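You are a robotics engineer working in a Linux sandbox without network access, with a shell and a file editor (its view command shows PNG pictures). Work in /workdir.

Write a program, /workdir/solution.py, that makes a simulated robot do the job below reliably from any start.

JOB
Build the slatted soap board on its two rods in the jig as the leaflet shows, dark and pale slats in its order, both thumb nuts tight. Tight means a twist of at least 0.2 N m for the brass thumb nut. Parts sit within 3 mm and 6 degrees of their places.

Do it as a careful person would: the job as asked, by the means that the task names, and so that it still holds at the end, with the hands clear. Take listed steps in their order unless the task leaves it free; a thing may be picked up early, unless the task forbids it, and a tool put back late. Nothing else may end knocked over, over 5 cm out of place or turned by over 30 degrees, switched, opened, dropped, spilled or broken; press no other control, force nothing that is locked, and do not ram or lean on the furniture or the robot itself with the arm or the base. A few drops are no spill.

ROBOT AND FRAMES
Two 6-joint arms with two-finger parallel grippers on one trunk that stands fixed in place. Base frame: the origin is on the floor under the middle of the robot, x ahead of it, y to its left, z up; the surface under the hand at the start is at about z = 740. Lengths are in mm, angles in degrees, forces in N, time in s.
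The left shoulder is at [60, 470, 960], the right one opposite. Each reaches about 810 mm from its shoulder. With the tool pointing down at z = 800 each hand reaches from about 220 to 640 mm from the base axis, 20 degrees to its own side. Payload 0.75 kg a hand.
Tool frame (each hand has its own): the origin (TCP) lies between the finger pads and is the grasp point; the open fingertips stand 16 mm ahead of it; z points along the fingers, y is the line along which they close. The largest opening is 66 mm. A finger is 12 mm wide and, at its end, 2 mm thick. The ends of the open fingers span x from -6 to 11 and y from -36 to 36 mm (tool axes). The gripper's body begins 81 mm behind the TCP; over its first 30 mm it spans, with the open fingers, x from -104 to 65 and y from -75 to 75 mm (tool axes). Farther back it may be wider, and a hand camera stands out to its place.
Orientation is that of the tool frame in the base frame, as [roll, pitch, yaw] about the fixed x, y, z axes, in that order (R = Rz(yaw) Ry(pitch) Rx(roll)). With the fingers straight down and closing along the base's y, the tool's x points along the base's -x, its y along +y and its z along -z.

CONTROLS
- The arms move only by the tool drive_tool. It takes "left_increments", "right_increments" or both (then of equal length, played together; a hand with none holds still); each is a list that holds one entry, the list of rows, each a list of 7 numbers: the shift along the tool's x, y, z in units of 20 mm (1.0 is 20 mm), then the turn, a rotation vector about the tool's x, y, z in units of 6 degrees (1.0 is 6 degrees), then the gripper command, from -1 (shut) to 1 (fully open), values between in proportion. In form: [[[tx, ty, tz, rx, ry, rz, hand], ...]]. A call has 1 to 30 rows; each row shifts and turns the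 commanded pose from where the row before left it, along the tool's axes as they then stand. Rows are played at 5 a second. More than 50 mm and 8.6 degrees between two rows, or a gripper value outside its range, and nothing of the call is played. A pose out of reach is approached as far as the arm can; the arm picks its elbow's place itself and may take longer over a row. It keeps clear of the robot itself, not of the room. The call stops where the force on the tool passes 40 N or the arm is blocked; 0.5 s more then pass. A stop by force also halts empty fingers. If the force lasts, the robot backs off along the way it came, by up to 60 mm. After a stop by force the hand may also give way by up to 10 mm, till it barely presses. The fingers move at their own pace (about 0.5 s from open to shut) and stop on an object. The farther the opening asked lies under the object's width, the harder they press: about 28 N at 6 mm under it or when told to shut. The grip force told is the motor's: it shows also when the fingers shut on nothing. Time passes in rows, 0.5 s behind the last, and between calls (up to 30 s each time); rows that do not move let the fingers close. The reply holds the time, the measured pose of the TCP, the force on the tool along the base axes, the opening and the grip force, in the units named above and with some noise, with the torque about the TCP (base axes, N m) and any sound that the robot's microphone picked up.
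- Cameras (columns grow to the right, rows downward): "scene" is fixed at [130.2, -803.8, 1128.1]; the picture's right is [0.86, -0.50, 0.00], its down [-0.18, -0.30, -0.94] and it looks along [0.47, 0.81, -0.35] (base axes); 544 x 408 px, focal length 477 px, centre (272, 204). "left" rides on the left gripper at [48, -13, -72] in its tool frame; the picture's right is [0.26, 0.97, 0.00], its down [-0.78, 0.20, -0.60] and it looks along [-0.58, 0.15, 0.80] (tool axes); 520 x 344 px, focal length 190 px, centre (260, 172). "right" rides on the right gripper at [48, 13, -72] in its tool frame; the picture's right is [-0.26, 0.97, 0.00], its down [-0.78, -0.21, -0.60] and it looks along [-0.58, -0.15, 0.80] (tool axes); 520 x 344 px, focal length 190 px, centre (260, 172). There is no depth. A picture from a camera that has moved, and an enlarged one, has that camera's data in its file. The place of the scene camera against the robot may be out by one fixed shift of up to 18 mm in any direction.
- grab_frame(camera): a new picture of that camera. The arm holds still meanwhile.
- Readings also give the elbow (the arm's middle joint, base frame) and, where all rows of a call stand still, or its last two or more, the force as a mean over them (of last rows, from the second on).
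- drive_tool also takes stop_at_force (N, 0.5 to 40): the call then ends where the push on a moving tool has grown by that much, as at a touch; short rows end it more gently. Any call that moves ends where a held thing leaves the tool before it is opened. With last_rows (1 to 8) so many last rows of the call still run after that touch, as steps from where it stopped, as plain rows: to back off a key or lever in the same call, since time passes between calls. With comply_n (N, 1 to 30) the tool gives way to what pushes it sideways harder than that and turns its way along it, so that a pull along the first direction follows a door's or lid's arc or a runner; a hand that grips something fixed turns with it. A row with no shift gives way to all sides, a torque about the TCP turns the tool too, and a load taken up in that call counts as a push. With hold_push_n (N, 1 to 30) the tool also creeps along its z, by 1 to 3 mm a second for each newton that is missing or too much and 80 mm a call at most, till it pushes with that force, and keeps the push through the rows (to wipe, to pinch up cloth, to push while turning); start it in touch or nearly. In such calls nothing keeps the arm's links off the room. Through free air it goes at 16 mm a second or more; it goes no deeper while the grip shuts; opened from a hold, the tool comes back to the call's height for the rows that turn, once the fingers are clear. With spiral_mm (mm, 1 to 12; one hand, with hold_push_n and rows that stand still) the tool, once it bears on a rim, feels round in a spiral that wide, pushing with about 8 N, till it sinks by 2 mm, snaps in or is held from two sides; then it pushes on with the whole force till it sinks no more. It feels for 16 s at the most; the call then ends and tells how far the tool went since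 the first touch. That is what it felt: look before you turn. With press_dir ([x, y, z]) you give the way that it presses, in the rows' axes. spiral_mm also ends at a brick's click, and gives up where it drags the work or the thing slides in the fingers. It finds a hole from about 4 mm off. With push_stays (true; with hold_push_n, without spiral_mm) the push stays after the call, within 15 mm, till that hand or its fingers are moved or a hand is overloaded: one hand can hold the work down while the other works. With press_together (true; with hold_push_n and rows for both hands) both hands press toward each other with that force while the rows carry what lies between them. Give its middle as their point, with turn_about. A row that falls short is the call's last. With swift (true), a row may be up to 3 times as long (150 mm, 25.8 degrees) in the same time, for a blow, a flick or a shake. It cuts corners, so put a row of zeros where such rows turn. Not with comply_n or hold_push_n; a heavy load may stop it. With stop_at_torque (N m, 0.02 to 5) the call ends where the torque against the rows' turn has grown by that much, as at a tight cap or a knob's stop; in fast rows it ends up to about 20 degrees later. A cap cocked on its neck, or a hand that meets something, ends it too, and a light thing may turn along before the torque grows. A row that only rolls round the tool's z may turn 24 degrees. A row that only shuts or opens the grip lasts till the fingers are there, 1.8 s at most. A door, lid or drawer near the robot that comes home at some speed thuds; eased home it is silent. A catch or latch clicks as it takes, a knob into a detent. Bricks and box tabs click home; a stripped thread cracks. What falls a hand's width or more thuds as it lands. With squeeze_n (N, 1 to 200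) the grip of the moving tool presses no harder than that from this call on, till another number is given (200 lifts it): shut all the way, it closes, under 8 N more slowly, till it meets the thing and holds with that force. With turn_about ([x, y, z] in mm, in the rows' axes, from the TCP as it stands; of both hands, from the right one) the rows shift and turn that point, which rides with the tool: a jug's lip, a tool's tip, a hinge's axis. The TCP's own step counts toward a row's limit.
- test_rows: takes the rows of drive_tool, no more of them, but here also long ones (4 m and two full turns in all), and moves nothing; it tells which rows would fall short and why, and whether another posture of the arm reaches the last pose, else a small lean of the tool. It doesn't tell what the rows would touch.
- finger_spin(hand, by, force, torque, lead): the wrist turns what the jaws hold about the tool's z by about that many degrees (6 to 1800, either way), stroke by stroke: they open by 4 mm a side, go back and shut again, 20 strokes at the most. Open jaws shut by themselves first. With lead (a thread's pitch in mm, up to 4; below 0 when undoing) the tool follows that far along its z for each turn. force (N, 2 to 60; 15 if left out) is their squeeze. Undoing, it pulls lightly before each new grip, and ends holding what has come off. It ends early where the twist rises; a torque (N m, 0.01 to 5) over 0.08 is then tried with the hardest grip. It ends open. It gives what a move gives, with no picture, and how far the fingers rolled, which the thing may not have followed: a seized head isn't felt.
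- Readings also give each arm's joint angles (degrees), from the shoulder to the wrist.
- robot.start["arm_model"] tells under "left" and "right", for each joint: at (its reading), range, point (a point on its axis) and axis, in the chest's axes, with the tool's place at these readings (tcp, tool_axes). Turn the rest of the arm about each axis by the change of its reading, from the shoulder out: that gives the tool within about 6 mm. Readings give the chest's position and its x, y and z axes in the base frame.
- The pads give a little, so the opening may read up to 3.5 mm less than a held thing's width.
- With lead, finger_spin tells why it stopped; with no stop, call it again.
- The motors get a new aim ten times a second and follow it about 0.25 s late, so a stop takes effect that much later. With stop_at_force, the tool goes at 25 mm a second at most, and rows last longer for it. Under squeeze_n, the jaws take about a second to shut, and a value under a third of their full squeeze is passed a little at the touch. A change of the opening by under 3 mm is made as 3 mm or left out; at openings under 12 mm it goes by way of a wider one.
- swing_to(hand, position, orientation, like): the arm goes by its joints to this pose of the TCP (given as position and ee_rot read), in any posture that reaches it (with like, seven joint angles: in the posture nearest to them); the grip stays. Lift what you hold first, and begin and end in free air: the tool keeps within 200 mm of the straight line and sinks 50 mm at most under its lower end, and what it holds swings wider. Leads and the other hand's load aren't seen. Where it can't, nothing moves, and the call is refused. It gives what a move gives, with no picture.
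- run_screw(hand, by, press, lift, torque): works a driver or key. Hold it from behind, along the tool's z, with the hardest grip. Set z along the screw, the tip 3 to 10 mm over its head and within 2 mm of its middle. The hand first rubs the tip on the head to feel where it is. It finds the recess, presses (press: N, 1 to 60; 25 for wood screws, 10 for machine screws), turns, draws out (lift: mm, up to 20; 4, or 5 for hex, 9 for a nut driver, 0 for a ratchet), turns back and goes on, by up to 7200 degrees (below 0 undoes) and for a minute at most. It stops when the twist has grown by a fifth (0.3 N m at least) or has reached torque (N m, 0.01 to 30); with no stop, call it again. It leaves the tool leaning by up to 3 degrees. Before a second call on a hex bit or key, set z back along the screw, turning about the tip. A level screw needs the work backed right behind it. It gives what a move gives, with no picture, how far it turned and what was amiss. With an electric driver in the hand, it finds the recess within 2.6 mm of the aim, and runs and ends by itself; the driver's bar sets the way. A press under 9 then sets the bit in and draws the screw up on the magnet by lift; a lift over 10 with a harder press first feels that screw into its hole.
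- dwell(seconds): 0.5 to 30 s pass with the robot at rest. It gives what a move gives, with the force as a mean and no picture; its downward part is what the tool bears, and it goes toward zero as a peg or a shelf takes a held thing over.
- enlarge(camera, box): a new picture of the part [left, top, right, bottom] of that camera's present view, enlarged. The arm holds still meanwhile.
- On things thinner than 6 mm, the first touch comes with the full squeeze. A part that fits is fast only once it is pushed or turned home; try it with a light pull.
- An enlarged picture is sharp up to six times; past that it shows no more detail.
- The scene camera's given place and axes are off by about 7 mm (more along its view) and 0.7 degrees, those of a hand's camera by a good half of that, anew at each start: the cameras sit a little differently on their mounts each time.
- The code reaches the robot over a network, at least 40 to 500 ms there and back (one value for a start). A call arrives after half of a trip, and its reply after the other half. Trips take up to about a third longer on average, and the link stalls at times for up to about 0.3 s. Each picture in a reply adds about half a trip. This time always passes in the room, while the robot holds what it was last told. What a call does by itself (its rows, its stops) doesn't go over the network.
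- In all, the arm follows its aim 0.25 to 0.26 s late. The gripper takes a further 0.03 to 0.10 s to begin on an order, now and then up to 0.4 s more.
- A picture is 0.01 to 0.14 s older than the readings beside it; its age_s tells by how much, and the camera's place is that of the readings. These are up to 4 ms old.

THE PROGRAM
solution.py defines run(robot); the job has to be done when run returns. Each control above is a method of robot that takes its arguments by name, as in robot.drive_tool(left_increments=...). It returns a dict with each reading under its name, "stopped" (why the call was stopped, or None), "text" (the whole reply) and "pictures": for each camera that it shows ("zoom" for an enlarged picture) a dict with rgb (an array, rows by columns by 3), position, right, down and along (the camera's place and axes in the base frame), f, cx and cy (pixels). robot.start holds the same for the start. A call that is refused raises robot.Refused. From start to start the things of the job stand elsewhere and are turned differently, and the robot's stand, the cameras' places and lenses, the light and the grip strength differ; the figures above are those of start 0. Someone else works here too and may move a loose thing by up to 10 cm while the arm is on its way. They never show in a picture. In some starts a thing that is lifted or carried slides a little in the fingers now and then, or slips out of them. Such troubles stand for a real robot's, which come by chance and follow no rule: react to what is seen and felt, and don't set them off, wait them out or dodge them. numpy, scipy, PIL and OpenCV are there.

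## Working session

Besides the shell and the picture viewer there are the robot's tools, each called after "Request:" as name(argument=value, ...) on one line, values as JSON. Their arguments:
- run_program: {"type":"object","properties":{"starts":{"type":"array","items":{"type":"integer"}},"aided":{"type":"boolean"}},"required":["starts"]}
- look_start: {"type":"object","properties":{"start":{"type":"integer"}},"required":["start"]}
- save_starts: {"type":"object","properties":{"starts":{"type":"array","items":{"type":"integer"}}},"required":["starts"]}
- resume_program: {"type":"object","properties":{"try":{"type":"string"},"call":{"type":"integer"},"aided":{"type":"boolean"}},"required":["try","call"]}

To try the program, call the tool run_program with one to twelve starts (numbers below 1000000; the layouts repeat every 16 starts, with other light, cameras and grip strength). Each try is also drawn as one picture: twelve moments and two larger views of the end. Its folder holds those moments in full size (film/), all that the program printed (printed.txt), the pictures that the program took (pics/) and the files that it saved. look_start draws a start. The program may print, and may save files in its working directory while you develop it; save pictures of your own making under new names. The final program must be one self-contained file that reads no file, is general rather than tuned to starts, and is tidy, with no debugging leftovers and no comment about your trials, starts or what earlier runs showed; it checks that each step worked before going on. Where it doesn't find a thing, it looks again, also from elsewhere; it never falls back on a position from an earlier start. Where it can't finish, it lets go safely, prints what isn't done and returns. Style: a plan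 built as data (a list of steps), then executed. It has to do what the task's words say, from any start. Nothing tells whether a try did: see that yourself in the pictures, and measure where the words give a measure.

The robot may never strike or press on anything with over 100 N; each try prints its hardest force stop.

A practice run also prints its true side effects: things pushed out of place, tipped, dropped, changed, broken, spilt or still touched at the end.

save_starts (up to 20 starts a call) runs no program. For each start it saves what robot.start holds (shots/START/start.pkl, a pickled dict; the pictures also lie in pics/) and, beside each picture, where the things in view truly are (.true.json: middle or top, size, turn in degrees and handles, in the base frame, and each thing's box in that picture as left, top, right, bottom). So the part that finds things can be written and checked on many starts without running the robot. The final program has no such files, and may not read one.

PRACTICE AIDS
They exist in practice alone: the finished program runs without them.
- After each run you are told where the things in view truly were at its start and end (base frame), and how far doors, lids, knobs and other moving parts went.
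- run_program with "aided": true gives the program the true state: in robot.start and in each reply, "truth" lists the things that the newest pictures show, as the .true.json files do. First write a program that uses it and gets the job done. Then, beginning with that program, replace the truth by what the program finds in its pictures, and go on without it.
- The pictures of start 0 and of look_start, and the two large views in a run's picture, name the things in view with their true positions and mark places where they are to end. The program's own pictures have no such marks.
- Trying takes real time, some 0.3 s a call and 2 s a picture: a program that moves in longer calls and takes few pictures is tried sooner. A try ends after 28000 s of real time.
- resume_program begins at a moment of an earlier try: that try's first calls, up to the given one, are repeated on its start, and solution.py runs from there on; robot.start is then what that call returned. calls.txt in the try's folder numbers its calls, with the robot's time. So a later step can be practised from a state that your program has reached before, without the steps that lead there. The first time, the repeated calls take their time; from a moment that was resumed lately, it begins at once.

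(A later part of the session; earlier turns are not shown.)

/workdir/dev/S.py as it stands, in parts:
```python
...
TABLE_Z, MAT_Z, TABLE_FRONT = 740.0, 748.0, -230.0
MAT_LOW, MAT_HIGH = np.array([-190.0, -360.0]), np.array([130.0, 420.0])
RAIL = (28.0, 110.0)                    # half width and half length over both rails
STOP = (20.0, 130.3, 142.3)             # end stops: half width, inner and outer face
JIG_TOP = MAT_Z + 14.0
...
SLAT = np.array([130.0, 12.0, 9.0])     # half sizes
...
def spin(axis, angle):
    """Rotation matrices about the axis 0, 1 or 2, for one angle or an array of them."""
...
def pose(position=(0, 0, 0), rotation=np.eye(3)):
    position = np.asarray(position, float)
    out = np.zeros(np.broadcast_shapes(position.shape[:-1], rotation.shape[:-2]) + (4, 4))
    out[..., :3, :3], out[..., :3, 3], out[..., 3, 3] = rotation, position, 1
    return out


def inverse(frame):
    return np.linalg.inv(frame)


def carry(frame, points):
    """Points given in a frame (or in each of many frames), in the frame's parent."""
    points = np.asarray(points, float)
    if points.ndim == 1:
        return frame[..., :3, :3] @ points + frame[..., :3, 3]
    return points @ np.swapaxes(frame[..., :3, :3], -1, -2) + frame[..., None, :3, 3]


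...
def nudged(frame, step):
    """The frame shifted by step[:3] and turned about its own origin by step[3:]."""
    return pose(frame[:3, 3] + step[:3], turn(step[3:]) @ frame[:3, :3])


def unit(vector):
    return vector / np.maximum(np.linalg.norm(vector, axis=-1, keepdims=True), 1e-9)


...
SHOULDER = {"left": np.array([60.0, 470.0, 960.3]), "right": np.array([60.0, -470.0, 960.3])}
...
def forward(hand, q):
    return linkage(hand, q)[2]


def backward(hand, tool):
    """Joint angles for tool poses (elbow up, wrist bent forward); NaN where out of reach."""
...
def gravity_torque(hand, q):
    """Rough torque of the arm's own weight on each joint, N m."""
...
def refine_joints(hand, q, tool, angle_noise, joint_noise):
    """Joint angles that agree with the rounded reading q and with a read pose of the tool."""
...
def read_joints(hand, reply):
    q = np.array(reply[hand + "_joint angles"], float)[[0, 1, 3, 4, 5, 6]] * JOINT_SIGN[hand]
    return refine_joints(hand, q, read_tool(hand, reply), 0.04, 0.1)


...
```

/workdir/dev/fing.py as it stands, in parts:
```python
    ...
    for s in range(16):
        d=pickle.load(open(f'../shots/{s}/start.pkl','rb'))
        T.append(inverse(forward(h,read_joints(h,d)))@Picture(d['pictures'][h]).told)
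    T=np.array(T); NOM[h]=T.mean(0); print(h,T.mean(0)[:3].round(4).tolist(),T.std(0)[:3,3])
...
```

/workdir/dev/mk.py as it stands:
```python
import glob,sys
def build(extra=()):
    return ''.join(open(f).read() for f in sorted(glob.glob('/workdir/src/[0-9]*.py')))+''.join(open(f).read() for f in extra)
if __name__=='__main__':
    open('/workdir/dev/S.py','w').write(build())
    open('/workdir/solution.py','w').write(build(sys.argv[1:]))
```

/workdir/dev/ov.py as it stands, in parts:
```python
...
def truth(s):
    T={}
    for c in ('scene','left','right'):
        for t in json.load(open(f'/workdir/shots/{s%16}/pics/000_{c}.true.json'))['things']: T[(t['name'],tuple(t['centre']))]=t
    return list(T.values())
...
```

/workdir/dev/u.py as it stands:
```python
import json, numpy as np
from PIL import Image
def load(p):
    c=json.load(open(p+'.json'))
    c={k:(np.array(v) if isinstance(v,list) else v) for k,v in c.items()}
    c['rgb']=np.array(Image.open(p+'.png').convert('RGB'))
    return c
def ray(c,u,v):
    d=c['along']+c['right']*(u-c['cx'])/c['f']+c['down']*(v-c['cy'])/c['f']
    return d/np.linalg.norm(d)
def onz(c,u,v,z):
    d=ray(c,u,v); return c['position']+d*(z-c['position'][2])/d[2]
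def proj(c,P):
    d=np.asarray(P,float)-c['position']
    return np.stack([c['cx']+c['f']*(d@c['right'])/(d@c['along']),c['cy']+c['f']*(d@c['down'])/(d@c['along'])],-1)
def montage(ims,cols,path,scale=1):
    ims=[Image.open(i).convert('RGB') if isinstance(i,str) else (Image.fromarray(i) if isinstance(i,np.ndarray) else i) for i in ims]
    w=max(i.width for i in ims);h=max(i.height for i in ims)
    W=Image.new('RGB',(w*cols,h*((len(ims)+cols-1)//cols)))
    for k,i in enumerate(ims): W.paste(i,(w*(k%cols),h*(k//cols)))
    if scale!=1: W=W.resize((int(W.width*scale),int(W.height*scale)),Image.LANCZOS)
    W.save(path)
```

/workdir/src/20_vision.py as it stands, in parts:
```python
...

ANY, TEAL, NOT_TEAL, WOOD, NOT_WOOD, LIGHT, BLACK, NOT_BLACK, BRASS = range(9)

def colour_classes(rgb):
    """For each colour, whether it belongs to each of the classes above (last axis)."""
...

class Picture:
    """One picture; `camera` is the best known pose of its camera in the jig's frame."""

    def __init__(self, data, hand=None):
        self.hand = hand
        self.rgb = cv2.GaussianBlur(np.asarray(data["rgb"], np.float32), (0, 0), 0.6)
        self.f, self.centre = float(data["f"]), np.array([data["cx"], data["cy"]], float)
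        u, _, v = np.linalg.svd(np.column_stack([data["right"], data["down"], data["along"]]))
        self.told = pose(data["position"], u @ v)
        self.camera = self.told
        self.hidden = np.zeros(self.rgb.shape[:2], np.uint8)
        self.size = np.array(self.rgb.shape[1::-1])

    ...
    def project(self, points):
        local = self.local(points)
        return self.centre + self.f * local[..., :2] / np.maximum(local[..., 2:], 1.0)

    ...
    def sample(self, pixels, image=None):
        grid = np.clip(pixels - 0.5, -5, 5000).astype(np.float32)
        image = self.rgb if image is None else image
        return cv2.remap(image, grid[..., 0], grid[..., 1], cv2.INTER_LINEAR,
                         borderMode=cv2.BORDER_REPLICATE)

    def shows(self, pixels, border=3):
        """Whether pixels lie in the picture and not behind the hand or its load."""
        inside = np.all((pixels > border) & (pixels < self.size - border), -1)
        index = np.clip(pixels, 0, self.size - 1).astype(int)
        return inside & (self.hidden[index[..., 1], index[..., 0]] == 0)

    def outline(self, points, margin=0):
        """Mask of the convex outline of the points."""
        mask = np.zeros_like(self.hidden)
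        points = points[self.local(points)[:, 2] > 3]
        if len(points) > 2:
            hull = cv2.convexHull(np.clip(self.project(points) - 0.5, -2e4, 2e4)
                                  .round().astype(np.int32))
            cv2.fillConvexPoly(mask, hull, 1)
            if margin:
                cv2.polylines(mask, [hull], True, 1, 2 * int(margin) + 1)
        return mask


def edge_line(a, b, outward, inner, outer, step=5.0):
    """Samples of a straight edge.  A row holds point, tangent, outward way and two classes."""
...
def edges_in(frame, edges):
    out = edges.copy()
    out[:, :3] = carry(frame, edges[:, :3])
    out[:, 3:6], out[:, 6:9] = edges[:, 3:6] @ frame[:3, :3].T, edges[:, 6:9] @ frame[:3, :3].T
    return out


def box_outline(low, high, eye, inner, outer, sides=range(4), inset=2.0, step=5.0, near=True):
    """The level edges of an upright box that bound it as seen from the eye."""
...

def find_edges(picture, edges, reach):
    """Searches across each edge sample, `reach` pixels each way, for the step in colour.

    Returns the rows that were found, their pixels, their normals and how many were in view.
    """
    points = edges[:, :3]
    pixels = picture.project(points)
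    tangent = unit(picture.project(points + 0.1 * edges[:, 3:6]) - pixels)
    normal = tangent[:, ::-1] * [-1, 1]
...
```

View /tmp/a.png

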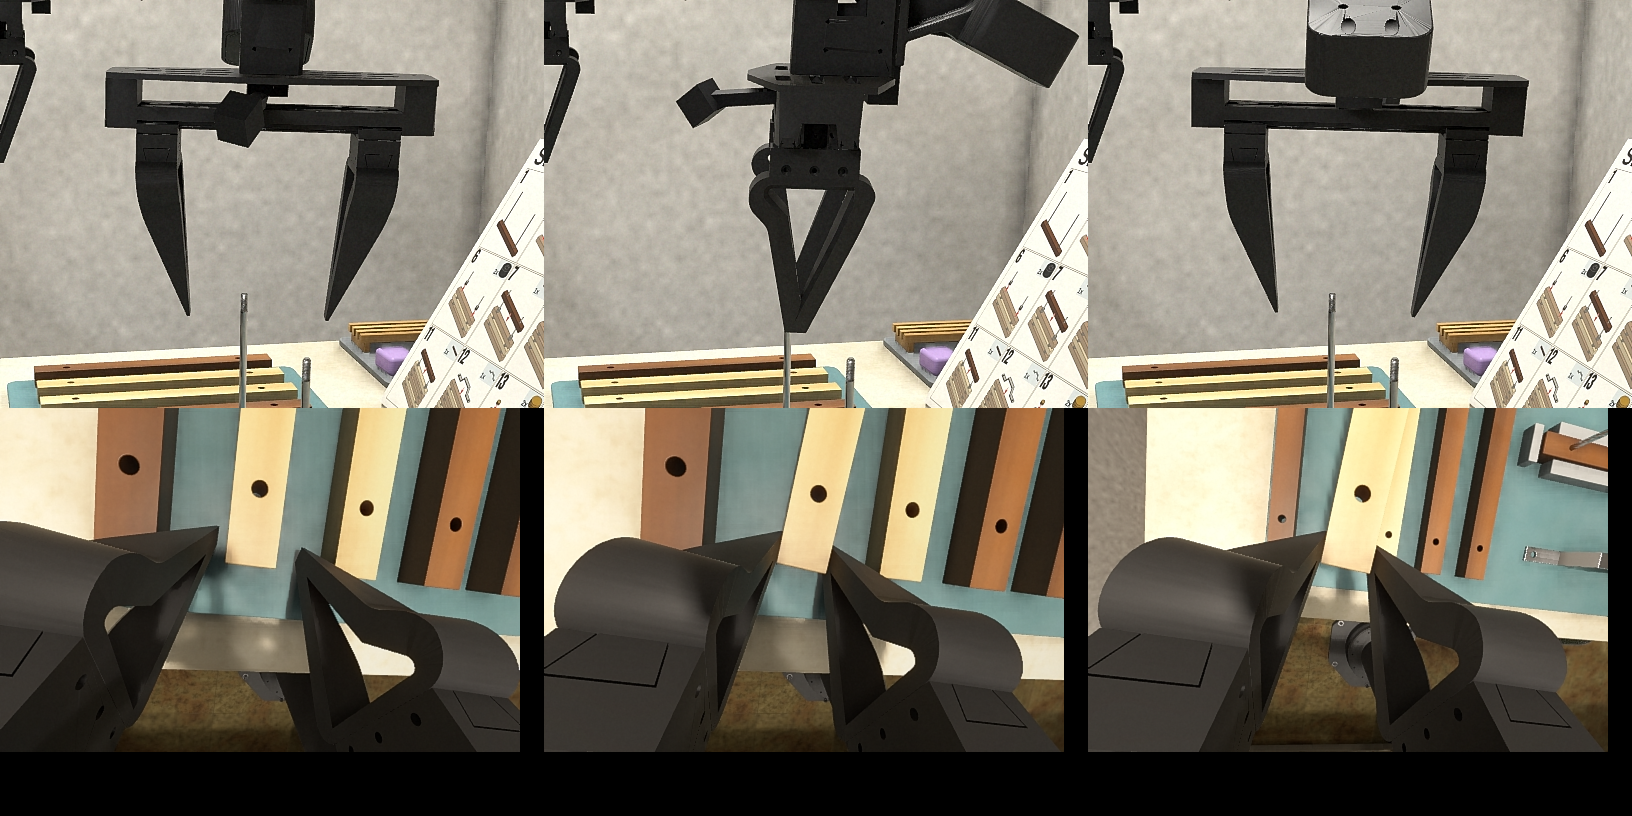

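```bash
cd /workdir/src; python3 - <<'EOF'
s=open('20_vision.py').read()
i=s.index('def find_edges(')
s=s[:i]+'''def edge_normals(picture, edges):
    """Where the edge samples should show, with their tangents and outward normals there."""
    points = edges[:, :3]
    pixels = picture.project(points)
    tangent = unit(picture.project(points + 0.1 * edges[:, 3:6]) - pixels)
    normal = tangent[:, ::-1] * [-1, 1]
    outward = picture.project(points + 0.1 * edges[:, 6:9]) - pixels
    return pixels, tangent, normal * np.sign(np.sum(outward * normal, 1))[:, None]


def edge_offsets(picture, edges, reach):
    """Pixels from each sample to the step in colour across it; NaN where there is none."""
    pixels, tangent, normal = edge_normals(picture, edges)
    each, reach = np.arange(len(edges)), reach[:, None]
    steps = np.arange(-int(2 * reach.max()) - 6, int(2 * reach.max()) + 7) / 2
    lines = pixels[:, None] + normal[:, None] * steps[:, None]
    colours = sum(picture.sample(lines + side * tangent[:, None]) for side in (-1, 0, 1)) / 3
    slope = np.pad(np.linalg.norm(colours[:, 2:] - colours[:, :-2], axis=-1), ((0, 0), (1, 1)))
    classes = colour_classes(colours)
    inner, outer = (classes[each, :, edges[:, k].astype(int)] for k in (9, 10))
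    peak = np.zeros(slope.shape, bool)
    peak[:, 5:-5] = (inner[:, :-10] & outer[:, 10:] & (slope[:, 5:-5] >= slope[:, 4:-6])
                     & (slope[:, 5:-5] >= slope[:, 6:-4]) & (slope[:, 5:-5] > 7))
    score = (peak & (np.abs(steps) <= reach)) * np.sqrt(slope) * np.exp(-(steps / reach) ** 2)
    best = np.clip(score.argmax(1), 1, len(steps) - 2)
    before, at, after = (slope[each, best + k] for k in (-1, 0, 1))
    offset = steps[best] + 0.25 * (before - after) / np.minimum(before - 2 * at + after, -1e-6)
    return np.where(score.max(1) > 0, offset, np.nan)


def edge_slopes(picture, edges, pivot):
    """Pixels that each sample moves along its normal for a shift and a turn about the pivot."""
    normal, local = edge_normals(picture, edges)[2], picture.local(edges[:, :3])
    depth = np.maximum(local[:, 2:], 1.0)
    slope = np.hstack([normal / depth, -np.sum(normal * local[:, :2], 1)[:, None] / depth ** 2])
    slope = picture.f * slope @ picture.camera[:3, :3].T
    return np.hstack([slope, np.radians(np.cross(edges[:, :3] - pivot, slope))])


@dataclass
class Sight:
    """Edges of one rigid thing in one picture, and how the unknowns of a fit move them."""
    picture: Picture
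    edges: np.ndarray
    pivot: np.ndarray
    motion: np.ndarray              # shift and turn about the pivot for each unknown
    worth: float = 40.0             # the samples count as so many independent ones at most
    mistakable: float = np.inf      # mm to the next edge that looks alike


def fit_edges(prior, cover, observe, rounds=7):
    """Unknowns that bring the edges given by observe(unknowns) onto those in the pictures.

    Returns the unknowns, their covariance and, for each sight, how many samples fit of how many.
    """
    state, known, doubt = prior.copy(), np.linalg.inv(cover), cover
    for _ in range(rounds):
        rows, counts = [np.zeros((0, len(prior) + 3))], []
        for sight in observe(state):
            picture, edges = sight.picture, sight.edges
            edges = edges[picture.local(edges[:, :3])[:, 2] > 15]
            slopes = edge_slopes(picture, edges, sight.pivot) @ sight.motion
            spread = np.sqrt(np.sum(slopes @ doubt * slopes, 1))
            sure = spread * picture.local(edges[:, :3])[:, 2] / picture.f < sight.mistakable / 3
            edges, slopes, spread = edges[sure], slopes[sure], spread[sure]
            if not len(edges):
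                counts.append((0, 0))
                continue
            grain = np.sqrt(max(picture.f / 200, 1))
            offsets = edge_offsets(picture, edges, np.minimum(2.5 * spread + 2 * grain, 45))
            found = np.column_stack([slopes, offsets, 0.6 * (spread + grain), np.full(
                len(edges), min(1, sight.worth / len(edges)) / grain ** 2)])
            rows.append(found[np.isfinite(offsets)])
            counts.append((int(np.sum(np.abs(offsets) < 1.2 * grain)), len(edges)))
        rows = np.vstack(rows)
        slopes, offsets, scale, share = rows[:, :-3], *rows[:, -3:].T
        step, information = np.zeros(len(prior)), known
        for widening in (3, 2, 1.5, 1, 1):
            weight = share / 0.3 / (1 + ((offsets - slopes @ step) / scale / widening) ** 2) ** 2
            information = known + slopes.T @ (slopes * (weight / np.maximum(scale, 1) ** 2)[:, None])
            step = np.linalg.solve(information, known @ (prior - state)
                                   + slopes.T @ (weight / np.maximum(scale, 1) ** 2 * offsets))
        state = state + step
        doubt = 0.3 * doubt + 0.7 * np.linalg.inv(information)
    return state, np.linalg.inv(information), counts
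'''
s=s.replace('''    def outline(self, points, margin=0):''','''    def visible(self, edges):
        return edges[self.shows(self.project(edges[:, :3]))]

    def outline(self, points, margin=0):''')
open('20_vision.py','w').write(s)
EOF
cat > 30_calibration.py <<'EOF'


# ---------------------------------------------------------------------------------------------
# Calibration

# Sections of one finger in the tool's frame: z, lowest and highest x, inner and outer face.
FINGER = np.array([[16.0, -1.06, 8.43, 0.0, 2.8], [-20.0, -14.1, 16.1, 3.6, 17.5],
                   [-44.0, -28.0, 29.0, 0.0, 22.0], [-78.0, -21.0, 21.0, -3.0, 22.0]])


def finger_corners(opening, side, sections):
    return np.array([[x, side * (opening / 2 + y), z] for z, *span in FINGER[sections]
                     for y in span[2:] for x in span[:2]])


def finger_edges(eye, opening, side):
    """Outline of a fingertip as seen from the eye, in the tool's frame."""
    corners = finger_corners(opening, side, [0, 1])
    view = unit(corners.mean(0) - eye)
    flat = (corners - eye) / ((corners - eye) @ view)[:, None]
    flat = flat @ np.column_stack([unit(np.cross(view, X)), unit(np.cross(view, Y))])
    hull = cv2.convexHull((1000 * flat).astype(np.float32), returnPoints=False).ravel()
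    rows = []
    for a, b in zip(hull, np.roll(hull, -1)):
        if min(a, b) < 4 and (max(a, b) > 3 or a % 2 != b % 2):
            outward = np.cross(corners[b] - corners[a], corners[a] - eye)
            outward = unit(outward * np.sign(outward @ (corners[a] - corners.mean(0))))
            rows.append(edge_line(corners[a], corners[b], outward, BLACK, NOT_BLACK,
                                  0.9 if max(a, b) < 4 else 1.6)[1:-1])
    return np.vstack(rows)


def mat_edges(eye):
    return box_outline(np.r_[MAT_LOW, TABLE_Z], np.r_[MAT_HIGH, MAT_Z], eye, TEAL, NOT_TEAL,
                       inset=16.0)


def jig_edges(eye):
    rails, stops = np.array([*RAIL, 0]), np.array([STOP[0], STOP[2], 0])
    return np.vstack([
        box_outline(MAT_Z * Z - rails, JIG_TOP * Z + rails, eye, LIGHT, TEAL, (0, 1), 3, 4, False),
        box_outline(MAT_Z * Z - stops, JIG_TOP * Z + stops, eye, LIGHT, TEAL, (2, 3), 3, 2, False)])


def locate_mat(pictures):
    """Rough place of the jig in the base frame: where the mat best covers what is teal."""
    cell, low = 5.0, np.array([-100.0, -1000.0])
    grid = np.stack(np.meshgrid(np.arange(260), np.arange(400), indexing="ij"), -1) * cell + low
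    votes = np.zeros(grid.shape[:2], np.float32)
    for picture in pictures:
        points = np.dstack([grid, np.full(votes.shape, MAT_Z)])
        pixels = picture.project(points)
        classes = colour_classes(picture.sample(pixels))
        seen = picture.shows(pixels) & (picture.local(points)[..., 2] > 50)
        votes += seen * (classes[..., TEAL] - 0.5 * classes[..., LIGHT])
    size = ((MAT_HIGH - MAT_LOW) / cell).astype(int)
    score = cv2.boxFilter(votes, -1, (int(size[1]), int(size[0])), borderType=cv2.BORDER_CONSTANT)
    return grid[np.unravel_index(score.argmax(), score.shape)] - (MAT_LOW + MAT_HIGH) / 2


class Calibration:
    """Kalman filter for the jig's place and for what the arms' readings do not show.

    The state holds the jig's x, y, z and heading and then, for each arm, six values each for the
    joints' offsets, their give under weight, their wander with posture and the camera's mount.
    """

    OFFSET, GIVE, WANDER, MOUNT = range(4)
    SPREAD = np.array([[0.9, 1.3, 1.3, 2.5, 2.5, 2.5], [0.001, 0.1, 0.2, 0.5, 0.5, 0.001],
                       [0.08, 0.12, 0.12, 0.25, 0.25, 0.25], [4.0, 4.0, 4.0, 0.35, 0.35, 0.35]])
    WANDER_SPAN = 60.0

    def __init__(self, start):
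        pictures = {name: Picture(data) for name, data in start["pictures"].items()}
        self.posture = {hand: read_joints(hand, start) for hand in SHOULDER}
        self.lens = {hand: inverse(forward(hand, q)) @ pictures[hand].told
                     for hand, q in self.posture.items()}
        self.state = np.r_[locate_mat(pictures.values()), np.zeros(50)]
        self.cover = np.diag(np.r_[15.0, 15.0, 0.5, 0.3, np.tile(self.SPREAD.ravel(), 2)] ** 2)

    @staticmethod
    def span(hand, kind):
        return np.arange(6) + 4 + 6 * kind + (24 if hand == "right" else 0)

    def jig(self):
        return pose(self.state[:3], spin(2, self.state[3]))

    def kept(self, hand, q):
        """Share of the last seen wander that still holds at a posture."""
        away = np.linalg.norm(q - self.posture[hand], axis=-1, keepdims=True)
        return np.exp(-np.nan_to_num(away) / self.WANDER_SPAN)

    def bias(self, hand, q):
        offset, give, wander = (self.state[self.span(hand, kind)] for kind in range(3))
        return offset + give * gravity_torque(hand, q) + wander * self.kept(hand, q)

    def tool(self, hand, q):
        """True pose of the tool at read joint angles."""
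        return inverse(self.jig()) @ forward(hand, q + self.bias(hand, q))

    def joints(self, hand, tool):
        """Read joint angles at which the tool truly has a pose."""
        q = backward(hand, self.jig() @ tool)
        return q - self.bias(hand, q - self.bias(hand, q))

    def mount(self, hand):
        return nudged(self.lens[hand], self.state[self.span(hand, self.MOUNT)])

    def jacobian(self, hand, q, point):
        """Shift of a point that rides on the hand, and its turn, for one degree of each joint."""
        matrix = jacobian(hand, q + self.bias(hand, q), carry(self.jig(), point))
        return np.kron(np.eye(2), self.jig()[:3, :3].T) @ matrix

    def camera_motion(self, hand, q):
        """How the state moves the camera: against the jig, and against its own fingers."""
        tool = self.tool(hand, q)
        eye = carry(tool, self.mount(hand)[:3, 3])
        own = np.zeros((6, len(self.state)))
        own[:, self.span(hand, self.MOUNT)] = np.kron(np.eye(2), tool[:3, :3])
        whole, joints = own.copy(), self.jacobian(hand, q, eye)
        whole[:, self.span(hand, self.OFFSET)] = whole[:, self.span(hand, self.WANDER)] = joints
        whole[:, self.span(hand, self.GIVE)] = joints * gravity_torque(hand, q)
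        whole[:3, :3] = -self.jig()[:3, :3].T
        whole[:, 3] = -np.r_[np.radians(np.cross(Z, eye)), Z]
        return whole, own

    def wander(self, hand, q):
        """Lets the wander fade and grow uncertain for the way from the last picture."""
        kept, span = 0.98 * self.kept(hand, q)[0], self.span(hand, self.WANDER)
        self.state[span] *= kept
        self.cover[span] *= kept
        self.cover[:, span] *= kept
        self.cover[span, span] += (1 - kept ** 2) * self.SPREAD[self.WANDER] ** 2
        self.posture[hand] = q

    def absorb(self, picture, q, opening, landmarks, cover_up):
        """Learns from a hand camera's picture and sets the picture's camera.

        landmarks(eye) gives edges of the workplace, each with the distance to a like one;
        cover_up(picture) gives the mask of things that stand before them.
        """
        hand = picture.hand
        q = refine_joints(hand, q, picture.told @ inverse(self.lens[hand]), 0.01, 0.3)
        self.wander(hand, q)

        def observe(state):
            self.state = state
            picture.tool = self.tool(hand, q)
            picture.camera = picture.tool @ self.mount(hand)
            eye, (whole, own) = picture.camera[:3, 3], self.camera_motion(hand, q)
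            picture.hidden[:] = 0
            tips = picture.visible(edges_in(picture.tool, np.vstack(
                [finger_edges(self.mount(hand)[:3, 3], opening, side) for side in (-1, 1)])))
            for side in (-1, 1):
                for k in range(len(FINGER) - 1):
                    corners = carry(picture.tool, finger_corners(opening, side, [k, k + 1]))
                    picture.hidden |= picture.outline(corners, 2 + 5 * k)
            fingers = picture.hidden.copy()
            picture.hidden |= cover_up(picture)
            sights = [Sight(picture, picture.visible(edges), eye, -whole, mistakable=apart)
                      for edges, apart in landmarks(eye)]
            picture.hidden = fingers
            return sights + [Sight(picture, tips, eye, -own, worth=15 * (opening > 30))]

        state, self.cover, counts = fit_edges(self.state, self.cover, observe)
        observe(state)
        picture.q, picture.counts = q, counts
EOF
cd ../dev; python3 mk.py; cat > tcal.py <<'EOF'
from S import *
import pickle,u,glob,time,sys
np.set_printoptions(precision=2,suppress=True,linewidth=170)
SHIFT={0:(0,0),1:(-50,0),2:(-50,50),3:(-50,50),4:(-50,-50),5:(-50,0),6:(50,50),7:(0,0),8:(50,0),9:(-50,50),10:(-50,100),11:(-50,100),12:(-50,50),13:(-50,50),14:(-50,100),15:(-50,50)}
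def marks(eye):
    return [(mat_edges(eye),np.inf),(jig_edges(eye),16),(box_outline(-SLAT[[1,0,2]]+[0,0,757],SLAT[[1,0,2]]+[0,0,757],eye,WOOD,NOT_WOOD,(0,1),3,4,False),20)]
def show(pic,E):
    im=np.clip(pic.rgb,0,255).astype(np.uint8).copy(); im[pic.hidden>0]//=2
    for p in pic.project(E[:,:3]):
        if abs(p).max()<2000: im[int(np.clip(p[1],0,343)),int(np.clip(p[0],0,519))]=(255,0,255)
    return im
if __name__=='__main__':
  ims=[]
  for s in range(16):
    st=pickle.load(open(f'../shots/{s}/start.pkl','rb')); c=Calibration(st); j0=c.state[:2]-[528,-100]-SHIFT[s]
    out=[]
    for h in SHOULDER:
        p=Picture(st['pictures'][h],h); t=time.time(); c.absorb(p,read_joints(h,st),66.,marks,lambda p:0); out.append(p.counts)
        ims.append(show(p,np.vstack([e for e,_ in marks(p.camera[:3,3])]+[edges_in(p.tool,finger_edges(c.mount(h)[:3,3],66,k)) for k in (-1,1)])))
    print(s,j0,c.state[:2]-[528,-100]-SHIFT[s],out,c.state[c.span('left',3)][:3],c.state[c.span('right',3)][:3],round(time.time()-t,2))
  u.montage(ims[:16],4,'/tmp/a.png',.9)
EOF
python3 tcal.py
```

```text
0 [ 2. -5.] [-4.41 -0.06] [[(166, 194), (26, 28), (15, 21), (99, 104)], [(105, 111), (118, 123), (113, 118), (94, 104)]] [ 2.13 -6.13  3.12] [2.56 2.84 0.66] 0.05
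1 [17. -5.] [ 12.55 -20.69] [[(136, 162), (42, 77), (36, 47), (85, 104)], [(106, 112), (131, 138), (125, 126), (96, 104)]] [ 5.41 -3.36 -2.89] [-0.92  3.14 -2.42] 0.06
2 [ -3. -20.] [-1.2  -3.97] [[(191, 224), (33, 50), (44, 44), (84, 104)], [(196, 228), (73, 75), (67, 67), (87, 104)]] [-1.07  0.83 -3.52] [-1.11  1.5   1.93] 0.06
3 [22. 10.] [-4.27  7.95] [[(143, 282), (79, 85), (78, 78), (58, 104)], [(156, 169), (109, 109), (87, 89), (98, 104)]] [ 5.96 -2.07 -3.18] [2.35 3.42 1.3 ] 0.06
4 [-18.  -5.] [ 11.91 -17.08] [[(95, 137), (52, 81), (37, 46), (43, 104)], [(143, 158), (86, 87), (56, 58), (94, 104)]] [ 3.57  2.51 -2.41] [ 2.92 -3.79  0.5 ] 0.05
5 [17. -5.] [  5.13 -12.52] [[(131, 156), (59, 102), (68, 85), (64, 104)], [(113, 122), (131, 133), (122, 126), (101, 104)]] [-3.24  0.86  3.66] [-3.23 -2.24  7.22] 0.05
6 [-3. 15.] [ 0.71 -1.89] [[(181, 246), (61, 78), (71, 72), (71, 104)], [(99, 150), (0, 0), (0, 0), (83, 104)]] [-0.05  2.01 -3.76] [-3.11 -2.8   1.56] 0.05
7 [12.  5.] [-4.64 -1.95] [[(110, 150), (38, 38), (2, 5), (68, 104)], [(91, 165), (33, 33), (14, 15), (68, 104)]] [-1.03 -2.66  1.6 ] [-0.32  0.22 -1.76] 0.05
8 [12. 10.] [ 0.19 -9.95] [[(148, 240), (62, 79), (72, 72), (73, 104)], [(101, 109), (99, 102), (106, 107), (87, 104)]] [ 1.55  5.58 -0.86] [ 1.69 -0.17  2.36] 0.05
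9 [ 2. -5.] [-4.62 -7.47] [[(204, 245), (57, 74), (67, 67), (84, 104)], [(105, 108), (116, 134), (118, 126), (95, 104)]] [ 0.27  4.47 -3.66] [ 0.82 -2.53  1.16] 0.05
10 [-18.   0.] [ -4.93 -12.02] [[(243, 274), (73, 93), (85, 85), (97, 104)], [(186, 193), (49, 49), (39, 39), (95, 104)]] [-6.17  3.58  3.75] [-3.77 -1.73  2.1 ] 0.05
11 [ 7. -5.] [ 1.02 -1.62] [[(174, 215), (88, 89), (62, 62), (82, 104)], [(118, 120), (89, 89), (61, 65), (99, 104)]] [-1.   -7.88  5.36] [-4.65  1.2   7.65] 0.06
12 [-13. -30.] [  5.94 -17.68] [[(138, 180), (8, 17), (5, 6), (67, 104)], [(183, 216), (78, 78), (70, 70), (95, 104)]] [0.91 1.1  2.53] [-1.7  -1.33  3.84] 0.06
13 [2. 0.] [ 0.7  -1.81] [[(115, 171), (49, 61), (22, 29), (97, 104)], [(115, 149), (92, 95), (87, 89), (67, 104)]] [-1.44  1.67  7.65] [ 5.57  0.65 -4.55] 0.05
14 [22.  0.] [-4.33 -8.32] [[(89, 196), (49, 78), (64, 64), (54, 104)], [(85, 85), (81, 89), (76, 80), (90, 104)]] [-3.21 -1.56  2.95] [-0.   -4.26  2.7 ] 0.05
15 [ 7. 15.] [-3.19 -3.87] [[(41, 190), (57, 84), (54, 82), (23, 104)], [(209, 235), (45, 53), (29, 29), (87, 104)]] [6.71 2.91 5.33] [ 1.63  3.54 -0.34] 0.06
```

View /tmp/a.png

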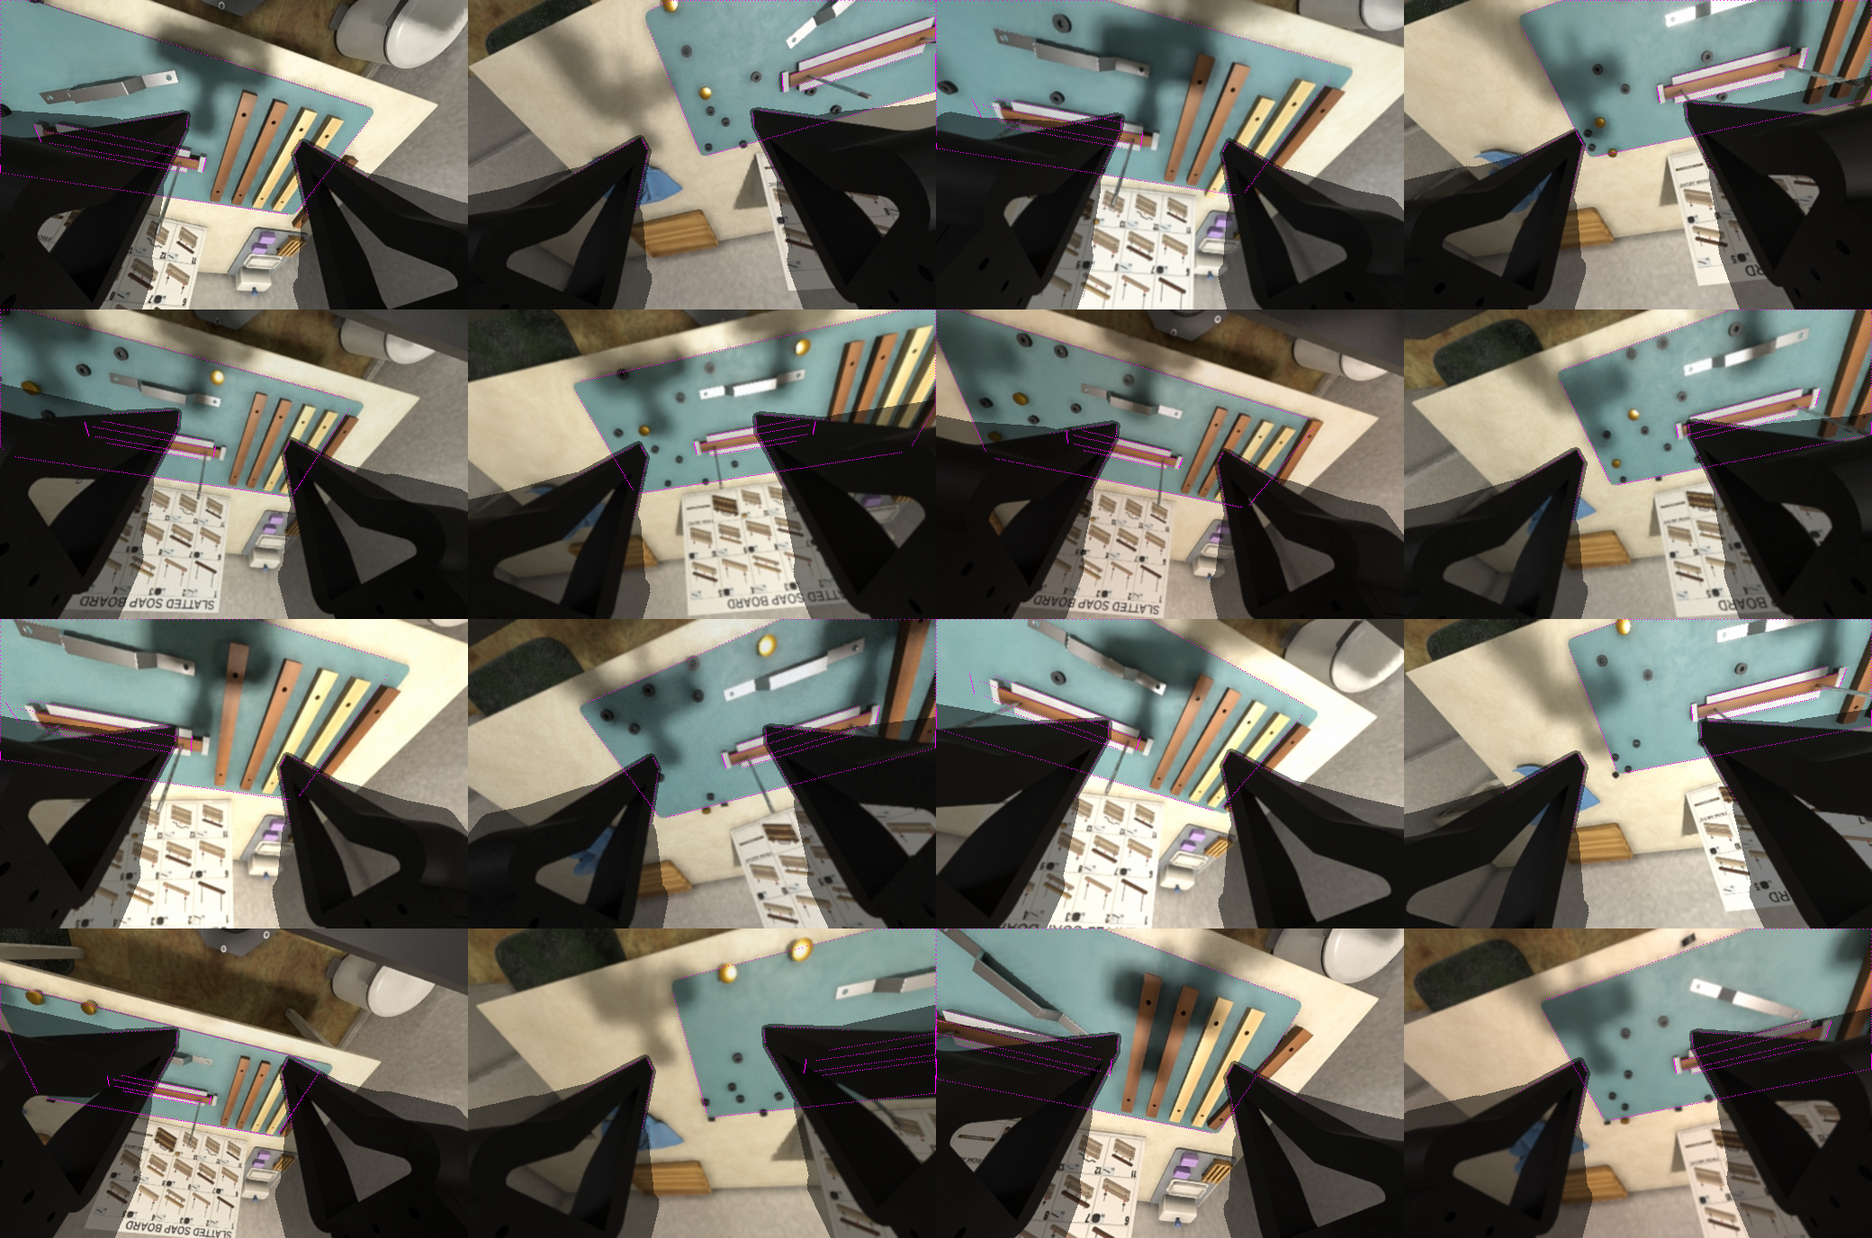

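```bash
cd /workdir/dev; cat > col.py <<'EOF'
from tcal import *
import ov
R={}
for s in range(16):
    st=pickle.load(open(f'../shots/{s}/start.pkl','rb')); c=Calibration(st); off=np.r_[np.add([528,-100],SHIFT[s]),0]
    for h in ('right','left'):
        p=Picture(st['pictures'][h],h); c.absorb(p,read_joints(h,st),66.,marks,lambda p:0)
        def col(P):
            px=p.project(np.array(P,float)); px=px[p.shows(px)]
            return p.sample(px[None])[0] if len(px)>2 else None
        g=np.random.rand(300,2)*[280,460]+[-170,-340]
        D={'mat':col(np.c_[g,np.full(300,748)]),'table':col([(-210,y,740) for y in range(-340,400,10)]+[(x,-385,740) for x in range(-200,100,10)]),
           'rail':col([(x,y,762) for x in(-21,21) for y in range(-100,100,10)]),'base':col([(0,y,766) for y in range(-80,80,10)])}
        for nm in ('pale','dark'):
            P=[np.array(t['centre'])-off+[k*np.cos(np.radians(t['yaw'])),k*np.sin(np.radians(t['yaw'])),9] for t in ov.truth(s) if nm in t['name'] for k in range(-80,80,20)]
            D[nm]=col(P)
        D['finger']=p.rgb[cv2.erode(p.outline(carry(p.tool,finger_corners(66,1,[0,1]))),np.ones((7,7)))>0]
        f=lambda v:np.c_[np.log((v[:,0]+6)/(v[:,1]+6)),np.log((v[:,2]+6)/(v[:,1]+6)),v.mean(1)]
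        m=np.median(f(D['mat']),0)
        for k,v in D.items():
            if v is not None: x=np.median(f(v),0); R.setdefault(k,[]).append(np.r_[x,x[:2]-m[:2],x[2]/m[2]])
for k,v in R.items():
    v=np.array(v); print(k,len(v)); print('  min',v.min(0),'\n  med',np.median(v,0),'\n  max',v.max(0))
EOF
python3 col.py
```

```text
mat 32
  min [ -0.28  -0.05 114.94   0.     0.     1.  ] 
  med [ -0.21  -0.02 145.58   0.     0.     1.  ] 
  max [ -0.17   0.01 180.12   0.     0.     1.  ]
table 32
  min [ -0.    -0.2  128.7    0.19  -0.17   0.86] 
  med [  0.06  -0.15 196.71   0.27  -0.14   1.42] 
  max [  0.11  -0.   254.27   0.3    0.01   1.65]
rail 28
  min [ -0.06  -0.07 166.62   0.2   -0.02   1.38] 
  med [  0.01  -0.03 207.32   0.23  -0.02   1.42] 
  max [  0.07  -0.01 251.37   0.24  -0.01   1.52]
base 24
  min [ 0.25 -0.46 83.89  0.49 -0.42  0.64] 
  med [  0.36  -0.37 116.71   0.57  -0.35   0.81] 
  max [  0.44  -0.28 149.24   0.61  -0.26   0.88]
finger 32
  min [-0.05 -0.15 23.79  0.22 -0.09  0.19] 
  med [ 0.04 -0.09 31.84  0.25 -0.07  0.22] 
  max [ 0.11 -0.05 40.29  0.28 -0.05  0.25]
pale 18
  min [-0.23 -0.47 63.44  0.01 -0.42  0.48] 
  med [ -0.02  -0.23 148.31   0.21  -0.21   0.92] 
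  max [  0.21  -0.01 231.06   0.39  -0.     1.58]
dark 24
  min [-0.23 -0.45 44.52 -0.   -0.42  0.34] 
  med [  0.35  -0.37 120.6    0.57  -0.34   0.89] 
  max [  0.41   0.01 157.8    0.61   0.     0.96]
```

```bash
cd /workdir/src; python3 - <<'EOF'
s=open('20_vision.py').read()
a=s.index('ANY, TEAL'); b=s.index('class Picture')
s=s[:a]+'''ANY, TEAL, NOT_TEAL, WOOD, NOT_WOOD, LIGHT, BLACK, NOT_BLACK, BARE = range(9)
MAT_COLOUR = np.array([123.0, 156.0, 156.0])


def chroma(rgb):
    """Red and blue against green, on a log scale, and the brightness."""
    rgb = rgb + 6.0
    return np.log(rgb[..., 0] / rgb[..., 1]), np.log(rgb[..., 2] / rgb[..., 1]), rgb.mean(-1)


def colour_classes(rgb):
    """For each colour, whether it belongs to each of the classes above (last axis)."""
    red, blue, level = chroma(rgb)
    teal = (red < -0.125) & (level > 30)
    wood = (red - blue > 0.31) & (red > -0.06)
    plain = ~teal & ~wood
    black = plain & (level < 100)
    return np.stack([level > 0, teal, ~teal, wood, ~wood, plain & (level > 95), black, ~black,
                     plain & (level > 55)], -1)


def white_balance(data):
    """Gains that give the mat its usual colour in a camera's pictures."""
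    rgb = cv2.blur(np.asarray(data["rgb"], np.float32), (5, 5))
    red, blue, level = chroma(rgb)
    teal = (red < -0.11) & (np.abs(blue) < 0.12) & (level > 70)
    return MAT_COLOUR / np.percentile(rgb[teal], 60, axis=0) if teal.sum() > 500 else np.ones(3)


'''+s[b:]
s=s.replace('''    def __init__(self, data, hand=None):
        self.hand = hand
        self.rgb = cv2.GaussianBlur(np.asarray(data["rgb"], np.float32), (0, 0), 0.6)
''','''    def __init__(self, data, hand=None, gains=1.0):
        self.hand = hand
        self.rgb = cv2.GaussianBlur(np.asarray(data["rgb"] * gains, np.float32), (0, 0), 0.6)
''')
s=s.replace('''def fit_edges(prior, cover, observe, rounds=7):''','''def fit_edges(prior, cover, observe, guess=None, rounds=7):''')
s=s.replace('''    state, known, doubt = prior.copy(), np.linalg.inv(cover), cover
''','''    state, doubt = (prior.copy(), cover) if guess is None else (guess, cover / 4)
    known = np.linalg.inv(cover)
''')
s=s.replace('''            edges, slopes, spread = edges[sure], slopes[sure], spread[sure]
            if not len(edges):
                counts.append((0, 0))
                continue
''','''            total, edges, slopes, spread = len(edges), edges[sure], slopes[sure], spread[sure]
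            if not len(edges):
                counts.append((0, total))
                continue
''').replace("< 1.2 * grain)), len(edges)))","< 1.2 * grain)), total))")
s=s.replace("return state, np.linalg.inv(information), counts","return state, np.linalg.inv(information), np.array(counts)")
s+='''

def best_fit(prior, cover, observe, good=0.8, tries=6):
    """Like fit_edges, but from several starting points if too few of the samples fit."""
    fits, chance = [], np.random.default_rng(1)
    for k in range(tries):
        guess = prior + np.linalg.cholesky(cover) @ chance.normal(size=len(prior)) if k else None
        state, left, counts = fit_edges(prior, cover, observe, guess)
        strain = (state - prior) @ np.linalg.solve(cover, state - prior)
        fits.append((counts[:, 0].sum() - strain, state, left, counts))
        if counts[:, 0].sum() >= good * counts[:, 1].sum():
            break
    return max(fits, key=lambda fit: fit[0])[1:]
'''
open('20_vision.py','w').write(s)
s=open('30_calibration.py').read()
s=s.replace("eye, TEAL, NOT_TEAL,\n                       inset=16.0)","eye, TEAL, BARE,\n                       inset=16.0)")
s=s.replace('''        pictures = {name: Picture(data) for name, data in start["pictures"].items()}
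''','''        self.gains = {name: white_balance(data) for name, data in start["pictures"].items()}
        pictures = {name: Picture(data, gains=self.gains[name])
                    for name, data in start["pictures"].items()}
''')
s=s.replace("state, self.cover, counts = fit_edges(","state, self.cover, counts = best_fit(")
open('30_calibration.py','w').write(s)
EOF
cd ../dev; python3 mk.py; sed -i "s/for h in SHOULDER:/for h in ('right','left'):/; s/Picture(st\['pictures'\]\[h\],h)/Picture(st['pictures'][h],h,c.gains[h])/; s/out.append(p.counts)/out.append(' '.join('%d\/%d'%tuple(k) for k in p.counts))/" tcal.py; python3 tcal.py
```

```text
0 [ 2. -5.] [-4.53 -0.02] ['105/111 117/123 112/118 90/104', '165/194 26/28 15/21 101/104'] [ 2.13 -6.13  3.13] [2.55 2.85 0.61] 0.06
1 [17. -5.] [4.87 0.41] ['106/111 132/138 121/126 99/104', '114/170 80/81 45/54 94/104'] [ 5.27 -3.79 -2.87] [-0.88  3.57 -2.32] 0.06
2 [  2. -20.] [-1.96  3.85] ['219/229 75/75 67/67 103/104', '184/233 63/64 57/57 100/104'] [-1.06  0.65 -3.51] [-1.17  1.69  2.  ] 0.07
3 [17. 15.] [-2.04  0.6 ] ['162/169 109/109 87/89 102/104', '229/281 84/85 76/77 93/104'] [ 6.04 -1.89 -3.15] [2.35 3.3  1.25] 0.08
4 [-18.   5.] [4.3  5.93] ['149/158 87/87 56/58 93/104', '94/145 82/82 38/54 92/104'] [ 3.24  1.96 -3.03] [ 3.   -3.27  0.58] 0.28
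5 [17. -5.] [1.86 0.51] ['115/122 131/133 119/126 96/104', '139/163 101/103 79/84 89/104'] [-3.32  0.54  3.77] [-3.24 -2.03  7.27] 0.06
6 [-3. 15.] [ 0.34 -0.07] ['126/148 0/0 0/0 102/104', '201/244 88/88 79/80 90/104'] [ 0.    2.01 -3.72] [-3.11 -2.73  1.62] 0.07
7 [12.  5.] [-4.43 -1.26] ['157/166 32/32 13/14 100/104', '122/149 40/40 2/4 100/104'] [-1.02 -2.65  1.64] [-0.31  0.35 -1.51] 0.06
8 [12. 10.] [-0.71 -1.08] ['101/109 101/102 105/107 101/104', '196/239 84/84 75/76 94/104'] [ 1.55  5.47 -0.83] [ 1.66 -0.03  2.4 ] 0.07
9 [ 2. -5.] [-6.16  1.42] ['103/108 116/134 117/126 91/104', '201/251 86/86 79/79 95/104'] [ 0.26  4.28 -3.65] [ 0.79 -2.37  1.17] 0.07
10 [-18.   0.] [-5.36 -3.2 ] ['176/193 49/49 39/39 100/104', '251/283 102/105 98/98 100/104'] [-6.17  3.42  3.78] [-3.79 -1.56  2.12] 0.08
11 [ 7. -5.] [ 1.3  -1.78] ['117/120 89/89 61/65 99/104', '178/215 88/89 62/62 91/104'] [-1.01 -7.86  5.35] [-4.65  1.2   7.64] 0.07
12 [-13. -15.] [-0.03  0.56] ['200/217 78/78 69/69 101/104', '141/190 26/28 18/21 91/104'] [0.88 0.69 2.65] [-1.68 -1.01  3.93] 0.06
13 [ 7. -5.] [-0.96  3.73] ['146/149 95/95 85/89 100/104', '113/174 40/62 28/32 101/104'] [-1.47  1.53  7.67] [ 5.64  0.78 -4.43] 0.28
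14 [17.  5.] [-7.79  4.58] ['84/84 81/89 75/80 95/104', '163/204 65/86 73/78 82/104'] [-3.23 -1.75  3.03] [ 0.   -4.12  2.74] 0.07
15 [ 7. 15.] [-2.89 -5.33] ['218/236 49/54 29/29 98/104', '159/182 90/94 46/69 83/104'] [ 9.25  0.42 -2.02] [ 1.64  3.51 -0.33] 0.06
```

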